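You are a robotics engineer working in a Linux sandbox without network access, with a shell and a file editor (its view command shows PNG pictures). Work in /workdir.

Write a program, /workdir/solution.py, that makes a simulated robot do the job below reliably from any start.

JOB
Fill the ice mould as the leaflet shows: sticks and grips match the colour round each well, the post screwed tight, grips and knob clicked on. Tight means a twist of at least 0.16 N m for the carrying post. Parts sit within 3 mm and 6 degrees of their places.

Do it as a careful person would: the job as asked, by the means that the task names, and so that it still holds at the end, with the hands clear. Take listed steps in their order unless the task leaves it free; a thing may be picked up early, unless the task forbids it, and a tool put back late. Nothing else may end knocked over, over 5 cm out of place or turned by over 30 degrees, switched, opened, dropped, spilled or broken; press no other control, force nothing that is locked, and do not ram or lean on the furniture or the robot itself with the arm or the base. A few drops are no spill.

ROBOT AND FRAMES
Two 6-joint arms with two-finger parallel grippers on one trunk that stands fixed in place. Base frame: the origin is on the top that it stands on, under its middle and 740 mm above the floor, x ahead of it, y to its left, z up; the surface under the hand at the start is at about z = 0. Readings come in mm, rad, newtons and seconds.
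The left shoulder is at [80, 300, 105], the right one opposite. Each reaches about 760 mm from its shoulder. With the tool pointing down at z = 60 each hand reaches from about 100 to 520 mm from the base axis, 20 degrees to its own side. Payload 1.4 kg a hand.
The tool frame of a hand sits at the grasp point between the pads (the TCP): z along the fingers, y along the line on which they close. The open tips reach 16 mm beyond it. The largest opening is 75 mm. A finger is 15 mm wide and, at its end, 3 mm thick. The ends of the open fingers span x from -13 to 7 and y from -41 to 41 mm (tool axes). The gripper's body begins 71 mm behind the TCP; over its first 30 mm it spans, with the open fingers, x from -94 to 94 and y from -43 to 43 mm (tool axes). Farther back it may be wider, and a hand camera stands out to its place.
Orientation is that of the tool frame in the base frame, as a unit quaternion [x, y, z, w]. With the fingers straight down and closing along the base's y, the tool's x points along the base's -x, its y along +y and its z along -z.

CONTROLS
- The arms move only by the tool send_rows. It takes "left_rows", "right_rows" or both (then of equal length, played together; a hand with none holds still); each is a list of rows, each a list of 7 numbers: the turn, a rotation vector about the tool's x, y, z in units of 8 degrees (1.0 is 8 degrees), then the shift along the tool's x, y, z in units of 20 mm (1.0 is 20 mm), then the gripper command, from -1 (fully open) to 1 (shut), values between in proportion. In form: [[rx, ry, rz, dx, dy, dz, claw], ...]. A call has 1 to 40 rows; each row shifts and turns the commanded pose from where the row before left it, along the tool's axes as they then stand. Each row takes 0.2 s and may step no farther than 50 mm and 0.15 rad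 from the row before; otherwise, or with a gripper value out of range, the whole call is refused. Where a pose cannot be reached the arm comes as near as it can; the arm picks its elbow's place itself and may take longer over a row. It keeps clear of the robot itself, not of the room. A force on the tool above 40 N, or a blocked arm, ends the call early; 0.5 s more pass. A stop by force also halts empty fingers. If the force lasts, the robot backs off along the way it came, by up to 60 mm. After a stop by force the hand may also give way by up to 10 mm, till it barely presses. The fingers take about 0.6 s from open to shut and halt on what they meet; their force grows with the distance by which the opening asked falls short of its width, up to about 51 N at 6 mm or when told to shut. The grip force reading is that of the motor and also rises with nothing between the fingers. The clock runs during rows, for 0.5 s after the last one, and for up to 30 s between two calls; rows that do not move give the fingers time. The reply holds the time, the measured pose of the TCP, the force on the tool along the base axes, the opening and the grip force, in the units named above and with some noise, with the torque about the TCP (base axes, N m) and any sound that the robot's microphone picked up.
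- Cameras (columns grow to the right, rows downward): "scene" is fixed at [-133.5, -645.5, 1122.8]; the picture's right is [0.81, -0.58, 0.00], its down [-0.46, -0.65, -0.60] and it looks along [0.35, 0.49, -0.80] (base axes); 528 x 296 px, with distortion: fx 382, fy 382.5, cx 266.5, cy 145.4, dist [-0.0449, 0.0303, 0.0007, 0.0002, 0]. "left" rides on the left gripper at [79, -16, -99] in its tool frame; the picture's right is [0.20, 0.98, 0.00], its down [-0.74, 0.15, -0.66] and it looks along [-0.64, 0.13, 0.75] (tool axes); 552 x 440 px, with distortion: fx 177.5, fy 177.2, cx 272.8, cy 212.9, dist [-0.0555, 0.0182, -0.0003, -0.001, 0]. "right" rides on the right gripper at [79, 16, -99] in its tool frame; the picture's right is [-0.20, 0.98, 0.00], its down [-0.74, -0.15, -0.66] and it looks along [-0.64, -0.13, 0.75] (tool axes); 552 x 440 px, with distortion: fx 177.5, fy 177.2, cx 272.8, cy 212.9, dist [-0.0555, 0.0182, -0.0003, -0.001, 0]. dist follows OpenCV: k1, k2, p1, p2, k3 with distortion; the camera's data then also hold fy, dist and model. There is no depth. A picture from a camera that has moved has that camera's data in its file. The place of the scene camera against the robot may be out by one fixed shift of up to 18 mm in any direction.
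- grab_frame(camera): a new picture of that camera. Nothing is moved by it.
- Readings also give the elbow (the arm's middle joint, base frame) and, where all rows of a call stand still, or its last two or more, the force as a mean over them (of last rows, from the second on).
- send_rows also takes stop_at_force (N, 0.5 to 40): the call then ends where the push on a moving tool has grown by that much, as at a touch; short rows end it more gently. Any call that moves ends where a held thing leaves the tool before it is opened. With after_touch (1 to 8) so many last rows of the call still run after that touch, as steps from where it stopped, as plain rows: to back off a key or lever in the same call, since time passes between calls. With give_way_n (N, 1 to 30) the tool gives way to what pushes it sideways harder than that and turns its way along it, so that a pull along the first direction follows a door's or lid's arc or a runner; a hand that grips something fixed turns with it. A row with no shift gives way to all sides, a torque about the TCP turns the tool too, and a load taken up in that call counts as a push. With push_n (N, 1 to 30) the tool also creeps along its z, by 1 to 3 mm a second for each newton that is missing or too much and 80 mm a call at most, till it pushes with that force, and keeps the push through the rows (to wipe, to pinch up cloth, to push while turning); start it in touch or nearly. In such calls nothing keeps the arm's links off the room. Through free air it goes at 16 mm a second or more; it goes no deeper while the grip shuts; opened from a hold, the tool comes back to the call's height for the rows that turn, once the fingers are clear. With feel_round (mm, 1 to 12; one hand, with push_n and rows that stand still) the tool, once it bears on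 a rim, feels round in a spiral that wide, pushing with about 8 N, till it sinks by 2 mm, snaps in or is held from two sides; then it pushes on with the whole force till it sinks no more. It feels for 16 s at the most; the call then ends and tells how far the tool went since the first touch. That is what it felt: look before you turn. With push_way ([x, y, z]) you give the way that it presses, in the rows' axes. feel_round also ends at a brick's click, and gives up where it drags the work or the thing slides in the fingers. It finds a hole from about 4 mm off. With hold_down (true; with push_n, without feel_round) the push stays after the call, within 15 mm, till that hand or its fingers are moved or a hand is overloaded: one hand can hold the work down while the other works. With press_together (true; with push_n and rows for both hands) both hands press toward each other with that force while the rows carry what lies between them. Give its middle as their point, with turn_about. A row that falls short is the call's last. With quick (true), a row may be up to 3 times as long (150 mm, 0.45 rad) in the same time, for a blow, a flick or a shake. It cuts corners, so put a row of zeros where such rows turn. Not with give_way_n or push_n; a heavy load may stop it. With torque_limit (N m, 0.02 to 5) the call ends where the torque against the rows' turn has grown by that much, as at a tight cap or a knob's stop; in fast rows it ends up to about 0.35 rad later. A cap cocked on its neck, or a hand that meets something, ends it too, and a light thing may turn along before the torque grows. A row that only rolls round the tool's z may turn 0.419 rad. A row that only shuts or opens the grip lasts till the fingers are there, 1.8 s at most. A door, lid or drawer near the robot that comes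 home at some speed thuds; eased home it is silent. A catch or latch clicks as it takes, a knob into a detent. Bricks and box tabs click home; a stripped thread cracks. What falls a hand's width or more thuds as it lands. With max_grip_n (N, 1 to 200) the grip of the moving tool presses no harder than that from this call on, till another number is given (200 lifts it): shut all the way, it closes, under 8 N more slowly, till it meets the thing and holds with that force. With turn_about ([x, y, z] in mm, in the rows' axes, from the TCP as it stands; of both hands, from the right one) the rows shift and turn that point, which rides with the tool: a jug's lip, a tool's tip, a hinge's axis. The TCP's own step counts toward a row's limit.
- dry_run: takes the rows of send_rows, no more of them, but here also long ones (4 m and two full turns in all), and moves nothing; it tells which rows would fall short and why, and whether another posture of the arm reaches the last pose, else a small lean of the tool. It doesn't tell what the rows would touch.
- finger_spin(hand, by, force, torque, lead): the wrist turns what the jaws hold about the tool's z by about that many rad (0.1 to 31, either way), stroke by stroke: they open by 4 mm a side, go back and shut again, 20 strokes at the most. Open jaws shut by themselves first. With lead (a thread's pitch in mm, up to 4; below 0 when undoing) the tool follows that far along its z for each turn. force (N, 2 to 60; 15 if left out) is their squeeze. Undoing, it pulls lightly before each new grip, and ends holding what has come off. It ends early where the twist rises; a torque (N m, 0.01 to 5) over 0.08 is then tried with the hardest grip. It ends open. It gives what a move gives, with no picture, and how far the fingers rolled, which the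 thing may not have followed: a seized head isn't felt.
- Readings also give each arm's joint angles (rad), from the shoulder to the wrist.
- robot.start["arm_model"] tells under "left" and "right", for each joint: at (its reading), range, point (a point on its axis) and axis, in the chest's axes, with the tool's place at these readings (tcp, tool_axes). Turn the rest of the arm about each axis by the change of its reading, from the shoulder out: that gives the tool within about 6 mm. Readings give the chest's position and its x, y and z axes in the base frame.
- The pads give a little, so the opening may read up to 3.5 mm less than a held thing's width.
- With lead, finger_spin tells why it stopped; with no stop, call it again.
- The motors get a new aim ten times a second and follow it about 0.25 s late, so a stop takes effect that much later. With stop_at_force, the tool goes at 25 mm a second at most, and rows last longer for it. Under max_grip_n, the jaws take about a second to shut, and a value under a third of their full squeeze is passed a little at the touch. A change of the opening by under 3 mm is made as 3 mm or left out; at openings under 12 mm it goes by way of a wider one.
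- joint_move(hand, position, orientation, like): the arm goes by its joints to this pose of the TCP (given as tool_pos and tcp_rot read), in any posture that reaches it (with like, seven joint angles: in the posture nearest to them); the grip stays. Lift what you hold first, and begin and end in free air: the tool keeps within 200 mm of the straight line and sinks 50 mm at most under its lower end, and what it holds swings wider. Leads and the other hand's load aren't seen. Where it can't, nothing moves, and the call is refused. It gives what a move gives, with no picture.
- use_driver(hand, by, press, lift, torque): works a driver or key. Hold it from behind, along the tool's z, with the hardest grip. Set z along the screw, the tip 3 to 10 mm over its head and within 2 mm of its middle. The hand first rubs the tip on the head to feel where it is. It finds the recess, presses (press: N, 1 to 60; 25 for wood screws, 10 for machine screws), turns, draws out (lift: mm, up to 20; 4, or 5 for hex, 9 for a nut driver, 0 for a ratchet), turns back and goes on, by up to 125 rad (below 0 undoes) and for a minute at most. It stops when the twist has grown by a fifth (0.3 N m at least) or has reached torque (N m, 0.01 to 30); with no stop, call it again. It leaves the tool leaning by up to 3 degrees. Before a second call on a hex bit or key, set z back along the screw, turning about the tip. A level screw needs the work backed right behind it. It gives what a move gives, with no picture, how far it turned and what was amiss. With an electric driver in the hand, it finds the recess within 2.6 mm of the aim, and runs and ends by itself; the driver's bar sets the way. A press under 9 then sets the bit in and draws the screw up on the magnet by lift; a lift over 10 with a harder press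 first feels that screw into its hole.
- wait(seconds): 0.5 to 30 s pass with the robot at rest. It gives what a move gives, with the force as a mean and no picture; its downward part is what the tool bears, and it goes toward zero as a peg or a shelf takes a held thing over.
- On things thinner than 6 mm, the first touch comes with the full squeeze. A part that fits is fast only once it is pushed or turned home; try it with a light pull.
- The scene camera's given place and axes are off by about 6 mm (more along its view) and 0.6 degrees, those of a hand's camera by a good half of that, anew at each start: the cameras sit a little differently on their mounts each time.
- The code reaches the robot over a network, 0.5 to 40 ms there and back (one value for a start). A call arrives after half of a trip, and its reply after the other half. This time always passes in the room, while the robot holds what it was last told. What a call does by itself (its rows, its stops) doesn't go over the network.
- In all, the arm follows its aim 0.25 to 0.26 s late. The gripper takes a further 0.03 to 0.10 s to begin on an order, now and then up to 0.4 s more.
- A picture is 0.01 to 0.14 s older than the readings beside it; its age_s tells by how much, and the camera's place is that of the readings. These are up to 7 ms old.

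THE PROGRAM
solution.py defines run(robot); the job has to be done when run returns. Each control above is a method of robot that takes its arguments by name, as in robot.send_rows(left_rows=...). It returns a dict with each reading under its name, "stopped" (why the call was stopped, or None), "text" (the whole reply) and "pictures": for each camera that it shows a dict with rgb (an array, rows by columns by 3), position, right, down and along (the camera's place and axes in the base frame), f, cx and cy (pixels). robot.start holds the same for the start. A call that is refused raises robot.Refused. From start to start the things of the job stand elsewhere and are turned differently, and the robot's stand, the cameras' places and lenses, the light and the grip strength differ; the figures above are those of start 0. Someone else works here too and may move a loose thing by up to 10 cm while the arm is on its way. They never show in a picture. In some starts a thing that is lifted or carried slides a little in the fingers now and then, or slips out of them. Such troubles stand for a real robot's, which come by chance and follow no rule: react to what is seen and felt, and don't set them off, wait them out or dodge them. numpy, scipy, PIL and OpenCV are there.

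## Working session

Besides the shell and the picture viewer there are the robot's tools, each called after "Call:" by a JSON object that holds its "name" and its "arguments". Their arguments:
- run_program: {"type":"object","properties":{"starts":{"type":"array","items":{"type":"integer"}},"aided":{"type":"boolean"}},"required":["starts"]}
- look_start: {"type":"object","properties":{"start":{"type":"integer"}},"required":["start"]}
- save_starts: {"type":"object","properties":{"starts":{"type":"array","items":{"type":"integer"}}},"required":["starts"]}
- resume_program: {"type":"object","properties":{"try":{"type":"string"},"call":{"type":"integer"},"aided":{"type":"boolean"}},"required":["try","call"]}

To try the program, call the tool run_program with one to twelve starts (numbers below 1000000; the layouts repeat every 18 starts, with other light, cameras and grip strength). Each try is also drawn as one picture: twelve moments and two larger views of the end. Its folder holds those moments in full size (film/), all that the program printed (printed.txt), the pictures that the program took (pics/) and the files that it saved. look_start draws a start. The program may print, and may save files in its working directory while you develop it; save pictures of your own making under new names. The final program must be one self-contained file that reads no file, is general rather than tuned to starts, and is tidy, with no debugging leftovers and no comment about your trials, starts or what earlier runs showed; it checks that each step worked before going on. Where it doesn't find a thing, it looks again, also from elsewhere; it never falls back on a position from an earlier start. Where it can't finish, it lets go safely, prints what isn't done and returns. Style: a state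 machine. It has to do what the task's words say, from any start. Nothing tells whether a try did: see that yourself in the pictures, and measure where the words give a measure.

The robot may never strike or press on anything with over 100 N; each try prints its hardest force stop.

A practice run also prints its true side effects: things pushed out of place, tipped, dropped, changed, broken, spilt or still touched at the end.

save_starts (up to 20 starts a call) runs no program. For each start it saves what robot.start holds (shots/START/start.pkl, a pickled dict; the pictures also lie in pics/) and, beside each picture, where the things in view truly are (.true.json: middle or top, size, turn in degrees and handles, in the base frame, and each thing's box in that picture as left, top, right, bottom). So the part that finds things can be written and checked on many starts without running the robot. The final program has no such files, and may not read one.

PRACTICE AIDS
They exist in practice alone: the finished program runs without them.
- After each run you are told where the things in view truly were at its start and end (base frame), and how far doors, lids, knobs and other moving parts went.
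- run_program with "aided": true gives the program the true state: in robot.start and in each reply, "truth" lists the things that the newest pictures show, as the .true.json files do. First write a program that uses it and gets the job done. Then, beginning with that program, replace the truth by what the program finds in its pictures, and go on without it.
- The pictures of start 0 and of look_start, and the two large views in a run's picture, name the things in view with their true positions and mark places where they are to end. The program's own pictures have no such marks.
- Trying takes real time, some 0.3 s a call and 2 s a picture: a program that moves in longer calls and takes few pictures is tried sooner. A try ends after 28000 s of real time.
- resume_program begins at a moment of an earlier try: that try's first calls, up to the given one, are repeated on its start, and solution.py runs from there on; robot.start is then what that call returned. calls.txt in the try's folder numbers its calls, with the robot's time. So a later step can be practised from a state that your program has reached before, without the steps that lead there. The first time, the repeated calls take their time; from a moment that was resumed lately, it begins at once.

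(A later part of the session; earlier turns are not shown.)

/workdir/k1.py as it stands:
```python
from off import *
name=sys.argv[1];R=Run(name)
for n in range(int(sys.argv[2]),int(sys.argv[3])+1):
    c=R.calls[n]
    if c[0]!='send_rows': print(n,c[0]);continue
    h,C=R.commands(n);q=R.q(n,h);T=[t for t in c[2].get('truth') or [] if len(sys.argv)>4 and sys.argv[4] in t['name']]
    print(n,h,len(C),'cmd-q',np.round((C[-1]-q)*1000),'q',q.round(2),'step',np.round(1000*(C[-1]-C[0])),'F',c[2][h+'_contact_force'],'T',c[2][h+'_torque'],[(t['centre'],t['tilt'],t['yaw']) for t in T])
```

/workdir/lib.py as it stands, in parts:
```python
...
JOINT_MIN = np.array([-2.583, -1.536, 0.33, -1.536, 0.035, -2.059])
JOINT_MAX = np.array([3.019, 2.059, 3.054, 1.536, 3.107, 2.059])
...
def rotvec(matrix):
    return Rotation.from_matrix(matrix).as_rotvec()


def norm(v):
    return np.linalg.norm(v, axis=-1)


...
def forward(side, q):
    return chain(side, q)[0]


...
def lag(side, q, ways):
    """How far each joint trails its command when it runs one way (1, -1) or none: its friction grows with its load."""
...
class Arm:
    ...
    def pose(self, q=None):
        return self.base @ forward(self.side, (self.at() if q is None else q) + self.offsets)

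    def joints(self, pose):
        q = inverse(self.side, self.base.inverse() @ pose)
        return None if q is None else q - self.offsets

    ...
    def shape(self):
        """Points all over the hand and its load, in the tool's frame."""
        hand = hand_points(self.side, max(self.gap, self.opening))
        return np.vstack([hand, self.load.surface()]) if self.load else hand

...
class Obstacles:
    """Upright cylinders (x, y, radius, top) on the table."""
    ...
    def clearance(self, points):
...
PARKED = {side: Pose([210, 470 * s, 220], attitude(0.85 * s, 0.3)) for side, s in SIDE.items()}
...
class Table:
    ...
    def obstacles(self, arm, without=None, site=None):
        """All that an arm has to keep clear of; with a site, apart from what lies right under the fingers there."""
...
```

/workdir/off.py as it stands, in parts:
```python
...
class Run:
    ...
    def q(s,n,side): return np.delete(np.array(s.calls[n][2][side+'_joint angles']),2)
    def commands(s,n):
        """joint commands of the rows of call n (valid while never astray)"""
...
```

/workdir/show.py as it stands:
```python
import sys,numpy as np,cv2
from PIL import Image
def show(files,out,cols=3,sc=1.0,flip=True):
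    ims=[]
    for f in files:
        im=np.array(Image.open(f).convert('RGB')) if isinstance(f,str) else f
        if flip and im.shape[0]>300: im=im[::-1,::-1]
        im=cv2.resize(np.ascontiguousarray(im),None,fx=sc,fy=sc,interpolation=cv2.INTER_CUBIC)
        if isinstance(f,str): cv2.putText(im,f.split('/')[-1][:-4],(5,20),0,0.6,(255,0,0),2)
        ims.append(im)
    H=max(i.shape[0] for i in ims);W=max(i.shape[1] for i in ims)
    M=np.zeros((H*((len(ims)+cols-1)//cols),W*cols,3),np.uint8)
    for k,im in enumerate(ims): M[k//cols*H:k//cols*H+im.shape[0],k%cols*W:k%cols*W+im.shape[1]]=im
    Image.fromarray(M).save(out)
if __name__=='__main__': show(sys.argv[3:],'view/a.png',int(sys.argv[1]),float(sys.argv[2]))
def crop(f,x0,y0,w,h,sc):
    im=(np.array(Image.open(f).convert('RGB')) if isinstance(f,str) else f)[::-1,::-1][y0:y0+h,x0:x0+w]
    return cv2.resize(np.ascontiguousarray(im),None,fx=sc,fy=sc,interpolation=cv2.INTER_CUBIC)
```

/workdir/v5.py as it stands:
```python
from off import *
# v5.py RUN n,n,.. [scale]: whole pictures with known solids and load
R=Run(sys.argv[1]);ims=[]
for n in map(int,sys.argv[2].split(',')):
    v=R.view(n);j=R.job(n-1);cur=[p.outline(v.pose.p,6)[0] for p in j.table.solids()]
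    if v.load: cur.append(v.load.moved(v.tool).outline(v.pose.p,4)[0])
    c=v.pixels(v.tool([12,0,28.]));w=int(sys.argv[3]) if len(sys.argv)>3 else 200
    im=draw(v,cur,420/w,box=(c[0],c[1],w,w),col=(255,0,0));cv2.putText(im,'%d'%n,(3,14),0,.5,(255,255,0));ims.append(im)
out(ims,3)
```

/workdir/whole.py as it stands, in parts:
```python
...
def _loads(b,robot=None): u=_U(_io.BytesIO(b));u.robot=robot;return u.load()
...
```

```bash
cd /workdir; echo == 2; grep -B22 -A12 '^PICK: ' runs/021_start2/log.txt | cut -c1-170; echo == 5; grep -B22 -A6 '^RELEASE: ' runs/021_start5/log.txt | cut -c1-220
```

```text
== 2
      knob [ 346.33 -477.67    4.22]
#93 t=108 PICK left tube at [215.95 187.1    4.15] -> Site(kind='tube', well=0) merit 7 lean 46
      fit[pick] tube shown 0.59 agreed 1.00 moved [-0.22  0.82  0.83]
      fit[pick] tube shown 0.00 agreed 0.00 moved [0. 0. 0.]
      #99 jaws (0,) gap 33.0 moved [0.34 0.3  0.07] F [-2.  -1.7  3.8] T [0.17 0.03 0.04]
      #100 follow* err [-1.17 -0.43 -0.59] rot 6 F [-1.2 -2.2 -4.8] T [-0.11 -0.13  0.13] gap 33.0
      load [23.24  0.2  34.77] [-0.71 -0.01 -0.7 ]
#101 t=118 CARRY 
#103 t=124 ALIGN 
      #104 sight dblock [ 0.49 -0.5   0.37] tilt [-2.  2.] offset [-2.45  0.24 18.05] true-seen [ 0.89 -0.39 -0.61] tilt 1
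      #106 sight dblock [-0.66 -0.33  0.86] tilt [0. 3.] offset [-0.9   0.4   4.62] true-seen [ 0.39 -0.83 -1.53] tilt 1
#106 t=126 LOWER 
      #107 follow* err [-0.18  0.38 -0.05] rot 3 F [2.4 1.  4.3] T [ 0.07  0.15 -0.01] gap 33.0
#107 t=128 RELEASE 
      #108 jaws (48,) gap 47.8 moved [0.7  0.31 1.05] F [0.6 0.2 0.3] T [ 0.03  0.02 -0.02]
      #109 follow* err [ 0.06 -0.41  5.71] rot 14 F [-2.1  0.4 -5.3] T [-0.1  -0.01  0.05] gap 47.8
#109 t=131 CHECK 
      #110 sight dblock [0.04 0.01 1.15] tilt [3. 3.] 
      fit[check] tube shown 1.00 agreed 0.91 moved [-0.   -0.6  -0.04]
      TRUE mould tube [ 0.81 -1.01 -2.08] z 10.0 tilt 0
#124 t=131 PICK left tube at [155.51 186.59   4.87] -> Site(kind='tube', well=4) merit 14 lean 34
      fit[pick] tube shown 1.00 agreed 0.14 moved [3.53 8.61 1.13]
PICK: the tube isn't where it was
#127 t=140 RECOVER 
      #128 follow* err [ 0.08 -0.26 -0.41] rot 1 F [-1.8 -1.6 -4.4] T [-0.18  0.02  0.09] gap 47.8
#128 t=142 SURVEY 
      orange stick [350.56  40.49   4.09]
      orange stick [292.02 187.75   4.34]
      purple stick [291.65 112.82   3.96]
      purple stick [351.33 113.46   3.87]
      green stick [291.28  39.81   4.67]
      green stick [349.43 188.81   4.88]
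      tube [218.5   35.69   1.32]
      tube [157.81  35.19   2.53]
      tube [217.04 112.2    3.89]
== 5
      fit[check] tube shown 1.00 agreed 0.87 moved [-0.95 -0.12  0.34]
      TRUE mould tube [-0.86 -0.1  -0.59] z 10.0 tilt 0
#147 t=176 PICK left orange stick at [418.32 350.05   3.43] -> Site(kind='stick', well=5) merit 17 lean 26
      fit[pick] orange stick shown 1.00 agreed 0.63 moved [2.16 2.09 0.76]
      fit[pick] orange stick shown 1.00 agreed 0.88 moved [-0.94 -0.19  0.92]
      fit[pick] orange stick shown 1.00 agreed 0.84 moved [-1.04 -0.41  0.52]
      #155 jaws (0,) gap 20.1 moved [ 0.24  0.1  -0.38] F [ 1.1 -0.7  4.4] T [0.01 0.16 0.05]
      #156 follow* err [-0.33 -0.49 -0.08] rot 3 F [-0.4 -0.3 -4.3] T [ 0.02 -0.15  0.01] gap 20.1
      load moved along -0.1 across -0.4 y -0.2
      load [24.34 -0.11 55.9 ] [-0.43 -0.   -0.9 ]
#157 t=189 CARRY 
      #159 follow err [-1.2  -0.69  5.03] rot 9 F [-2.6  4.4 -0.5] T [ 0.07 -0.13  0.  ] gap 20.1
#159 t=194 ALIGN 
      #160 sight dblock [ 1.24 -0.28  1.1 ] tilt [ 2. -3.] offset [-2.21  0.21 55.17] true-seen [-1.13  1.07 -0.05] tilt 1
      #162 sight dblock [-0.66  0.83  0.41] tilt [ 3. -0.] offset [-0.29  2.3  37.13] true-seen [-1.18  0.23  0.62] tilt 1
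      #164 sight dblock [ 0.02 -0.12  0.13] tilt [ 2. -1.] offset [ 2.17  0.18 38.99] true-seen [-1.23  0.3   1.03] tilt 0
      #166 sight dblock [-0.32  0.37  0.23] tilt [ 4. -2.] offset [ 0.44 -1.34 39.85] true-seen [-1.26  0.4   1.21] tilt 0
#166 t=200 LOWER 
      #167 follow* err [-0.2   0.62 -2.2 ] rot 0 F [10.1 -9.7  3.1] T [0.14 0.09 0.01] gap 20.1
      #168 follow* err [ 0.04  1.01 -1.81] rot 4 F [ 9.5 -9.4  2.5] T [ 0.08  0.09 -0.04] gap 20.1
#168 t=203 RELEASE 
   #169 send_rows: None ["left hand out of reach, approached as far as the arm can: row 1 (row 1: the arm can't take that pose from this posture; short by 0.0 mm and 0.052 rad)"]
RELEASE: the left arm was held up: out of reach
#169 t=205 RECOVER 
      #170 follow* err [ 2.59 -2.35  3.98] rot 20 F [ 3.4 -3.7  1.3] T [-0.02  0.01  0.08] gap 36.0
#170 t=207 PICK left purple stick at [411.   274.72   3.75] -> Site(kind='stick', well=0) merit 17 lean 26
      #172 follow err [-4.14  1.76 -3.6 ] rot 14 F [ 4.6 -1.5 -0.2] T [0.04 0.14 0.11] gap 36.0
      fit[pick] purple stick shown 1.00 agreed 0.67 moved [2.35 0.9  0.43]
      fit[pick] purple stick shown 1.00 agreed 0.70 moved [0.63 0.3  0.07]
```

```bash
cd /workdir; python3 k1.py 021_start5 165 170 | cut -c1-250; python3 - <<'E'
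from off import *
R=Run('021_start5')
for n in (167,168,169):
    h,C=R.commands(n);print(n,C[-1].round(3),R.q(n,h).round(3))
print(JOINT_MIN,JOINT_MAX)
for name,n in (('021_start0',335),('021_start3',314),('021_start16',429),('021_start11',354),('021_start12',448),('021_start0',334)):
    R=Run(name);h,C=R.commands(n);q=R.q(n,h)
    for c in C[-3:]:
        P,Q=forward(h,c),forward(h,q);print(name,n,len(C),'cmd-q',((c-q)*1000).round(),'dist %.1f rot %.3f'%(norm(P.p-Q.p),norm(rotvec(P.R@Q.R.T))))
    print(R.calls[n][2]['right_contact_force'])
R=Run('021_start2')
print([ (t['name'],t['centre'],t['tilt']) for t in R.calls[127][2]['truth'] if 'tube' in t['name']])
E
sed -n '/^#128 t=142/,$p' runs/021_start2/log.txt | grep -v 'sight\|follow\*\|jaws' | cut -c1-150 | sed -n 8,70p
```

```text
165 left 5 cmd-q [ -6. -39.  32. -34. -19.  14.] q [0.74 0.81 0.69 1.26 1.59 0.03] step [-23. -77.  73. -72. -50.  38.] F [10.7, -9.3, 4.6] T [0.19, -0.01, -0.01] []
166 grab_frame
167 left 6 cmd-q [ -2. -32.   2. -16.  -2.   1.] q [0.74 0.76 0.88 1.13 1.6  0.03] step [  0. -32. 129. -93.  -0.   0.] F [10.1, -9.7, 3.1] T [0.14, 0.09, 0.01] []
168 left 5 cmd-q [  0. -39.  18. -28.   1.   2.] q [0.74 0.74 0.98 1.04 1.6  0.03] step [  1. -11.  86. -75.   0.   1.] F [9.5, -9.4, 2.5] T [0.08, 0.09, -0.04] []
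169 left 1 cmd-q [ -2. -42.  20. -32.  -1.   4.] q [0.75 0.75 0.98 1.04 1.6  0.03] step [0. 0. 0. 0. 0. 0.] F [1.0, -0.6, -0.2] T [0.02, 0.01, 0.01] []
170 left 6 cmd-q [  -7. -153.  288. -178.   -3.   -8.] q [0.74 0.94 0.42 1.43 1.6  0.02] step [  -2.   48. -241.  193.   -1.   -2.] F [3.4, -3.7, 1.3] T [-0.02, 0.01, 0.08] []
167 [0.74 0.72 0.88 1.11 1.59 0.03] [0.74 0.76 0.88 1.13 1.59 0.03]
168 [0.74 0.7  1.   1.01 1.6  0.03] [0.74 0.74 0.98 1.04 1.59 0.03]
169 [0.74 0.7  1.   1.01 1.6  0.03] [0.75 0.75 0.98 1.04 1.6  0.03]
[-2.58 -1.54  0.33 -1.54  0.04 -2.06] [3.02 2.06 3.05 1.54 3.11 2.06]
021_start0 335 3 cmd-q [ -0. 189. 146. 315. -20.   9.] dist 176.9 rot 0.651
021_start0 335 3 cmd-q [ -0. 207. 159. 344. -22.  10.] dist 190.6 rot 0.710
021_start0 335 3 cmd-q [ -0. 207. 159. 344. -22.  10.] dist 190.6 rot 0.710
[0.4, 1.3, 4.0]
021_start3 314 6 cmd-q [ -4. 114.  94. 238.  25.  -8.] dist 134.1 rot 0.446
021_start3 314 6 cmd-q [ -4. 139. 112. 287.  30. -10.] dist 159.5 rot 0.539
021_start3 314 6 cmd-q [ -4. 139. 112. 287.  30. -10.] dist 159.5 rot 0.539
[-0.6, -0.2, 1.8]
021_start16 429 6 cmd-q [  1. 104.  85. 215.  14.   0.] dist 115.9 rot 0.404
021_start16 429 6 cmd-q [  1. 126. 103. 262.  17.   0.] dist 138.8 rot 0.491
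021_start16 429 6 cmd-q [  1. 126. 103. 262.  17.   0.] dist 138.8 rot 0.491
[-1.3, -0.3, 2.7]
021_start11 354 5 cmd-q [ -0.  85.  75. 150. -10.   7.] dist 84.7 rot 0.311
021_start11 354 5 cmd-q [ -0. 105.  92. 186. -12.   8.] dist 103.0 rot 0.383
021_start11 354 5 cmd-q [ -0. 105.  92. 186. -12.   8.] dist 103.0 rot 0.383
[-0.2, -0.5, 20.3]
021_start12 448 3 cmd-q [  0. 115.  70.  58.  27. -10.] dist 66.8 rot 0.244
021_start12 448 3 cmd-q [  0. 131.  82.  62.  30. -11.] dist 76.0 rot 0.277
021_start12 448 3 cmd-q [  0. 131.  82.  62.  30. -11.] dist 76.0 rot 0.277
[1.3, 1.6, 26.5]
021_start0 334 3 cmd-q [ -1. 137. 104. 242.  -6.   6.] dist 133.2 rot 0.484
021_start0 334 3 cmd-q [ -1. 157. 120. 276.  -9.   8.] dist 150.4 rot 0.553
021_start0 334 3 cmd-q [ -1. 157. 120. 276.  -9.   8.] dist 150.4 rot 0.553
[1.1, 1.4, 27.0]
[('mould tube', [255.0, 154.0, 29.0], 0), ('mould tube', [162.0, 110.0, 29.0], 0), ('mould tube', [162.0, 35.0, 29.0], 0), ('mould tube', [313.0, -172.0, 35.0], 0), ('mould tube', [222.0, 110.0, 29.0], 0), ('mould tube', [222.0, 35.0, 29.0], 0)]
      tube [218.5   35.69   1.32]
      tube [157.81  35.19   2.53]
      tube [217.04 112.2    3.89]
      tube [156.87 111.71   4.76]
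      orange grip [ 227.15 -354.26    4.17]
      orange grip [ 164.17 -505.2     4.27]
      purple grip [ 166.97 -354.11    3.86]
      purple grip [ 224.56 -507.37    3.66]
      green grip [ 225.79 -430.68    4.2 ]
      green grip [ 165.49 -429.78    3.74]
      post [ 346.88 -381.43    4.  ]
      knob [ 346.33 -477.67    4.22]
      tube [251.58 156.1    0.93]
#141 t=151 PICK left tube at [156.87 111.71   4.76] -> Site(kind='tube', well=4) merit 15 lean 34
      fit[pick] tube shown 1.00 agreed 0.94 moved [-1.47  0.51 -0.4 ]
      fit[pick] tube shown 1.00 agreed 0.83 moved [ 0.43 -0.38 -0.07]
      load [17.99 -0.13 39.32] [-0.56  0.   -0.83]
#149 t=160 CARRY 
#151 t=166 ALIGN 
#156 t=169 LOWER 
#157 t=171 RELEASE 
#159 t=174 CHECK 
      fit[check] tube shown 1.00 agreed 0.85 moved [-0.64  0.35  0.44]
      TRUE mould tube [ 0.85 -0.36 -0.18] z 10.0 tilt 0
#161 t=174 PICK left tube at [251.58 156.1    0.93] -> Site(kind='tube', well=1) merit 15 lean 26
      fit[pick] tube shown 0.85 agreed 1.00 moved [-2.5   1.83  2.46]
      fit[pick] tube shown 0.83 agreed 1.00 moved [0.2  0.19 0.69]
      load moved along -0.0 across -0.5 y 0.3
      load [14.41  0.18 42.12] [-0.44  0.   -0.9 ]
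#169 t=183 CARRY 
#172 t=194 ALIGN 
#179 t=199 LOWER 
#180 t=201 RELEASE 
#182 t=203 CHECK 
      fit[check] tube shown 1.00 agreed 0.45 moved [ 0.46 -0.09 -0.12]
      TRUE mould tube [ 1.24  0.46 -0.79] z 10.0 tilt 0
#183 t=203 PICK left orange stick at [292.02 187.75   4.34] -> Site(kind='stick', well=0) merit 15 lean 34
      fit[pick] orange stick shown 1.00 agreed 0.73 moved [-0.19  0.45  0.28]
      fit[pick] orange stick shown 1.00 agreed 0.91 moved [-1.    0.86 -0.07]
      load moved along 0.1 across 0.7 y 0.9
      load [30.16  1.15 53.01] [-0.56 -0.   -0.83]
#191 t=214 CARRY 
#193 t=219 ALIGN 
#200 t=224 LOWER 
#202 t=227 RELEASE 
#204 t=230 CHECK 
      fit[check] orange stick shown 1.00 agreed 0.69 moved [0.25 0.37 0.87]
      TRUE carrot stick [ 0.79 -2.05 -1.34] z 14.0 tilt 0
#205 t=230 PICK left purple stick at [291.65 112.82   3.96] -> Site(kind='stick', well=4) merit 17 lean 22
      fit[pick] purple stick shown 1.00 agreed 0.77 moved [-0.45  0.27  0.2 ]
      fit[pick] purple stick shown 1.00 agreed 0.92 moved [-0.47  0.03 -0.15]
      load moved along -0.9 across 0.2 y 0.3
      load [18.05  0.15 59.68] [-0.37  0.   -0.93]
#213 t=239 CARRY 
      #215 follow err [-1.73  2.15 -3.6 ] rot 17 F [-1.   4.9 -1.1] T [ 0.12  0.1  -0.1 ] gap 20.0
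#215 t=245 ALIGN 
#218 t=246 LOWER 
#220 t=250 RELEASE 
#222 t=252 CHECK 
      fit[check] purple stick shown 1.00 agreed 0.88 moved [-1.76 -0.   -0.23]
      TRUE beetroot stick [-1.12 -1.41 -1.9 ] z 14.0 tilt 0
#223 t=252 PICK left purple stick at [351.33 113.46   3.87] -> Site(kind='stick', well=1) merit 17 lean 18
      fit[pick] purple stick shown 1.00 agreed 0.72 moved [0.71 0.68 0.16]
```

```bash
cd /workdir; python3 v5.py 021_start2 96,98,127 420
```

```text
(no output)
```

View /workdir/view/a.png

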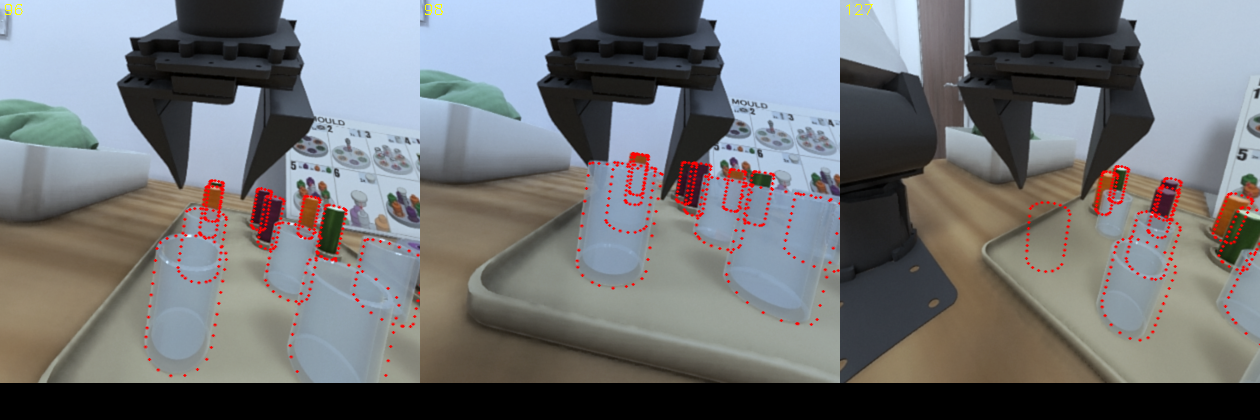

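```bash
cd /workdir; tail -32 runs/021_start2/log.txt | cut -c1-150 | head -22; python3 - <<'E'
from off import *
R=Run('021_start2');st=[x for x in R.states if x['state']=='RECOVER'][1];j=whole._loads(st['job']);arm=j.arm;ob=j.table.obstacles(arm)
sh=arm.shape();print(arm.side,arm.pose().p,ob.clearance(arm.pose()(sh)),ob.clearance(PARKED['left'](sh)),arm.joints(PARKED['left']))
for name,P in (('now',arm.pose()(sh)),('park',PARKED['left'](sh))):
  for c in ob.cylinders:
    d=Obstacles([c]).clearance(P)
    if d<25: print(name,c,d)
E
grep -B16 '^ALIGN: ' runs/021_start9/log.txt runs/020_start26/log.txt -h | cut -c1-170
```

```text
      load moved along -2.3 across 0.4 y -0.4
      load [15.48 -0.48 61.61] [-0.31  0.   -0.95]
#231 t=263 CARRY 
#233 t=268 ALIGN 
      #234 sight dblock [ 0.87 -0.38  0.24] tilt [0. 2.] offset [-0.97  0.2  50.99] true-seen [-0.07  1.68  2.85] tilt 1
      #236 sight dblock [0.32 0.55 0.47] tilt [0. 1.] offset [-0.77 -0.09 34.35] true-seen [-0.13  2.08  2.23] tilt 1
#236 t=269 LOWER 
      #237 follow* err [-1.5   3.33  9.31] rot 3 F [  6.4 -11.1   6.9] T [0.16 0.2  0.07] gap 20.0
      #238 follow* err [-1.03  0.9  -0.86] rot 1 F [-6.9 11.8 -6.7] T [-0.17 -0.05 -0.06] gap 20.0
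#238 t=272 ALIGN 
      #239 sight dblock [ 0.02 -0.14 -0.04] tilt [0. 2.] offset [-3.88  2.73 44.7 ] true-seen [-0.59  2.13  2.44] tilt 1
      #241 sight dblock [-0.05  0.8  -0.08] tilt [-0.  0.] offset [-1.45 -0.52 36.58] true-seen [-0.32  2.2   2.49] tilt 1
      #243 sight dblock [ 0.27 -0.47  0.28] tilt [-2.  0.] offset [-1.06  0.34 36.75] true-seen [0.02 1.6  2.9 ] tilt 1
#243 t=276 LOWER 
      #244 follow* err [ 0.56 -0.11 -0.07] rot 5 F [  8.4 -12.3   4. ] T [ 0.09  0.08 -0.08] gap 20.0
      #245 follow* err [ 0.04 -0.21 -0.44] rot 5 F [  6.2 -10.8   2.7] T [0.11 0.1  0.07] gap 20.0
#245 t=279 RELEASE 
      #246 jaws (36,) gap 36.0 moved [-0.09 -0.16  0.  ] F [ 5.  -6.8  1. ] T [0.08 0.04 0.08]
      #247 follow* err [ 0.72  0.14 -0.77] rot 3 F [-9.1 11.7 -7. ] T [-0.07 -0.04  0.1 ] gap 36.0
#247 t=282 CHECK 
      #248 sight dblock [-0.72 -0.46 -0.2 ] tilt [1. 1.] 
      fit[check] purple stick shown 1.00 agreed 0.77 moved [-0.13  1.09  0.1 ]
left [ 303.65 -101.41  133.95] 29.53489834128729 30.0 [-0.84 -0.19  1.61  1.4   1.55  0.02]
      fit[pick] tube shown 1.00 agreed 0.88 moved [0.13 0.43 1.24]
      fit[pick] tube shown 0.97 agreed 0.82 moved [-0.27  0.09  0.63]
      #78 jaws (0,) gap 32.8 moved [-0.04  0.06  0.04] F [0.  2.2 6.5] T [ 0.02  0.15 -0.04]
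      #79 follow* err [ 1.35 -0.33 -0.66] rot 1 F [-0.4 -0.2 -4.6] T [-0.02 -0.11 -0.06] gap 32.8
      load moved along 0.0 across 0.3 y 0.2
      load [ 7.88  0.18 43.78] [-0.24  0.   -0.97]
#80 t=110 CARRY 
#82 t=116 ALIGN 
      #83 sight dblock [0.54 0.66 0.03] tilt [-2. -8.] offset [-0.68  0.66 20.36] true-seen [-1.21 -0.22 -0.24] tilt 0
      #85 sight dblock [-0.22 -0.37  0.5 ] tilt [-0. -4.] offset [-2.2   2.24  4.92] true-seen [-0.15 -0.97 -1.3 ] tilt 1
      #87 sight dblock [-0.05  0.16  0.44] tilt [ 2. -3.] offset [-1.01  1.56  3.19] true-seen [-0.52  0.02 -0.4 ] tilt 0
      #89 sight dblock [ 0.16 -0.25  0.29] tilt [ 2. -2.] offset [-0.15  2.85  4.5 ] true-seen [-0.63 -0.53 -0.63] tilt 1
      #90 follow err [-2.14  1.59 -5.52] rot 16 F [  9.  -12.    2.8] T [ 0.15  0.   -0.08] gap 32.8
      #91 sight dblock [0.02 0.18 0.3 ] tilt [ 2. -2.] offset [-1.4   2.95  0.43] true-seen [-0.49 -1.   -0.57] tilt 1
      #92 follow err [-1.77  2.64 -2.45] rot 17 F [  6.8 -10.7   2.2] T [ 0.16  0.05 -0.04] gap 32.8
      #93 sight dblock [0.05 0.09 0.38] tilt [ 2. -1.] offset [-0.4   3.89  3.43] true-seen [ 0.12 -0.31 -1.64] tilt 1
ALIGN: the tube can't be brought over its place
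--
#349 t=538 PICK left purple stick at [393.18 111.35   3.91] -> Site(kind='stick', well=1) merit 17 lean 34
      fit[pick] purple stick shown 1.00 agreed 0.70 moved [ 0.27 -0.2  -0.33]
      fit[pick] purple stick shown 1.00 agreed 0.87 moved [ 0.92 -0.19 -1.02]
      #355 jaws (0,) gap 20.0 moved [ 0.16 -0.37 -0.37] F [-2.9  1.   4.7] T [-0.01  0.2   0.02]
      #356 follow* err [-0.03 -0.5  -0.83] rot 4 F [ 0.7  1.3 -5.4] T [-0.07 -0.11  0.01] gap 20.0
      load moved along -1.5 across 1.7 y -0.6
      load [27.02 -0.94 56.79] [-0.56  0.01 -0.83]
#357 t=547 CARRY 
#359 t=552 ALIGN 
      #360 sight dblock [0.11 0.32 0.3 ] tilt [2. 2.] offset [-2.81 -1.6  49.62] true-seen [0.54 1.14 0.23] tilt 1
      #362 sight dblock [-0.09  0.6   0.54] tilt [3. 2.] offset [-0.2   1.66 34.14] true-seen [-0.36  1.56  0.58] tilt 1
      #364 sight dblock [0.29 0.06 0.58] tilt [1. 2.] offset [-2.02  0.21 35.73] true-seen [ 0.01  1.96 -0.18] tilt 1
      #366 sight dblock [0.51 0.1  1.22] tilt [0. 2.] offset [-2.08 -2.25 35.52] true-seen [0.28 1.09 0.33] tilt 1
      #368 sight dblock [-0.65 -0.33  0.52] tilt [3. 2.] offset [-1.02 -1.91 39.74] true-seen [ 0.09  2.29 -0.05] tilt 1
      #369 follow err [2.11 1.48 7.76] rot 15 F [ 7.6 -6.9  2.7] T [0.   0.17 0.01] gap 20.0
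      #370 sight dblock [0.15 0.15 0.33] tilt [4. 0.] offset [ 1.64  1.84 45.06] true-seen [-0.11  2.38  0.83] tilt 1
ALIGN: the purple stick can't be brought over its place
```

```bash
cd /workdir; cat > q1.py <<'E'
from off import *
# q1.py RUN n0 n1: per call: last step of the command, lag seen less model
R=Run(sys.argv[1])
for n in range(int(sys.argv[2]),int(sys.argv[3])+1):
    c=R.calls[n]
    if c[0]!='send_rows': continue
    h,C=R.commands(n);q=R.q(n,h);w=np.sign(C[-1]-q-lag(h,q,0))
    print(n,len(C),'last step',np.round(1000*(C[-1]-C[max(-2,-len(C))])),'cmd-q',np.round((C[-1]-q)*1000),'less model',np.round(1000*(C[-1]-q-lag(h,q,w))),'q',q.round(2),'F',c[2][h+'_contact_force'])
E
python3 q1.py 021_start9 81 93; python3 q1.py 020_start26 358 370
```

```text
82 20 last step [0. 0. 0. 0. 0. 0.] cmd-q [  6.  39. -45.  33.  10. -18.] less model [ -2.  13. -23.  11.  -8.  -3.] q [ 0.91  0.94  0.57  1.39  1.55 -0.06] F [-8.9, 11.9, -5.6]
84 4 last step [0. 0. 0. 0. 0. 0.] cmd-q [-11. -27.  -6. -14. -16.  15.] less model [-4. 11. 17.  8.  2. -2.] q [ 0.91  0.89  0.7   1.3   1.54 -0.06] F [9.0, -11.8, 2.3]
86 6 last step [0. 0. 0. 0. 0. 0.] cmd-q [-10. -23. -21.  -4. -16.  13.] less model [-3. 15.  1. 18.  2. -4.] q [ 0.9   0.9   0.7   1.3   1.54 -0.05] F [9.2, -11.9, 3.4]
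88 5 last step [0. 0. 0. 0. 0. 0.] cmd-q [ -8. -28.  -2. -16. -17.  18.] less model [ -1.  10. -19.   6.   1.   2.] q [ 0.9   0.9   0.69  1.31  1.54 -0.06] F [7.9, -11.0, 3.1]
90 5 last step [0. 0. 0. 0. 0. 0.] cmd-q [-10. -31. -12. -10. -14.  17.] less model [-3.  7. 10. 12.  3.  0.] q [ 0.9   0.91  0.7   1.31  1.54 -0.06] F [9.0, -12.0, 2.8]
92 5 last step [0. 0. 0. 0. 0. 0.] cmd-q [ -8. -33.   4. -23. -15.  17.] less model [ -1.   5. -13.  -1.   3.   0.] q [ 0.9   0.91  0.68  1.32  1.54 -0.06] F [6.8, -10.7, 2.2]
359 15 last step [0. 0. 0. 0. 0. 0.] cmd-q [  7.  35. -39.  26.  -9.  20.] less model [ -1.   7. -17.   5.   9.   4.] q [ 0.79  0.78  0.74  1.04  1.54 -0.01] F [-8.0, 8.4, -4.7]
361 4 last step [0. 0. 0. 0. 0. 0.] cmd-q [ 11. -42.   7. -24.  18. -10.] less model [  2.  -0. -10.   4.   0.   5.] q [ 0.79  0.76  0.83  0.96  1.55 -0.02] F [10.6, -10.1, 3.6]
363 5 last step [0. 0. 0. 0. 0. 0.] cmd-q [  9. -38.   6. -27.  18. -11.] less model [  0.   4. -12.   1.  -0.   3.] q [ 0.79  0.75  0.84  0.96  1.55 -0.02] F [10.1, -9.9, 4.3]
365 5 last step [0. 0. 0. 0. 0. 0.] cmd-q [  3. -37.   3. -26.  11. -22.] less model [ -5.   5. -15.   2.  -7.  -7.] q [ 0.79  0.75  0.83  0.96  1.56 -0.  ] F [11.3, -11.7, 5.6]
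367 5 last step [0. 0. 0. 0. 0. 0.] cmd-q [  3. -36.   7. -28.  14. -23.] less model [ -5.   7. -10.  -0.  -4.  -8.] q [ 0.79  0.75  0.82  0.97  1.55 -0.  ] F [11.7, -10.5, 4.7]
369 4 last step [0. 0. 0. 0. 0. 0.] cmd-q [ 10. -34.  29. -41.  16. -17.] less model [  1.   8.  11. -13.  -2.  -2.] q [ 0.78  0.75  0.8   0.98  1.55 -0.01] F [7.6, -6.9, 2.7]
```

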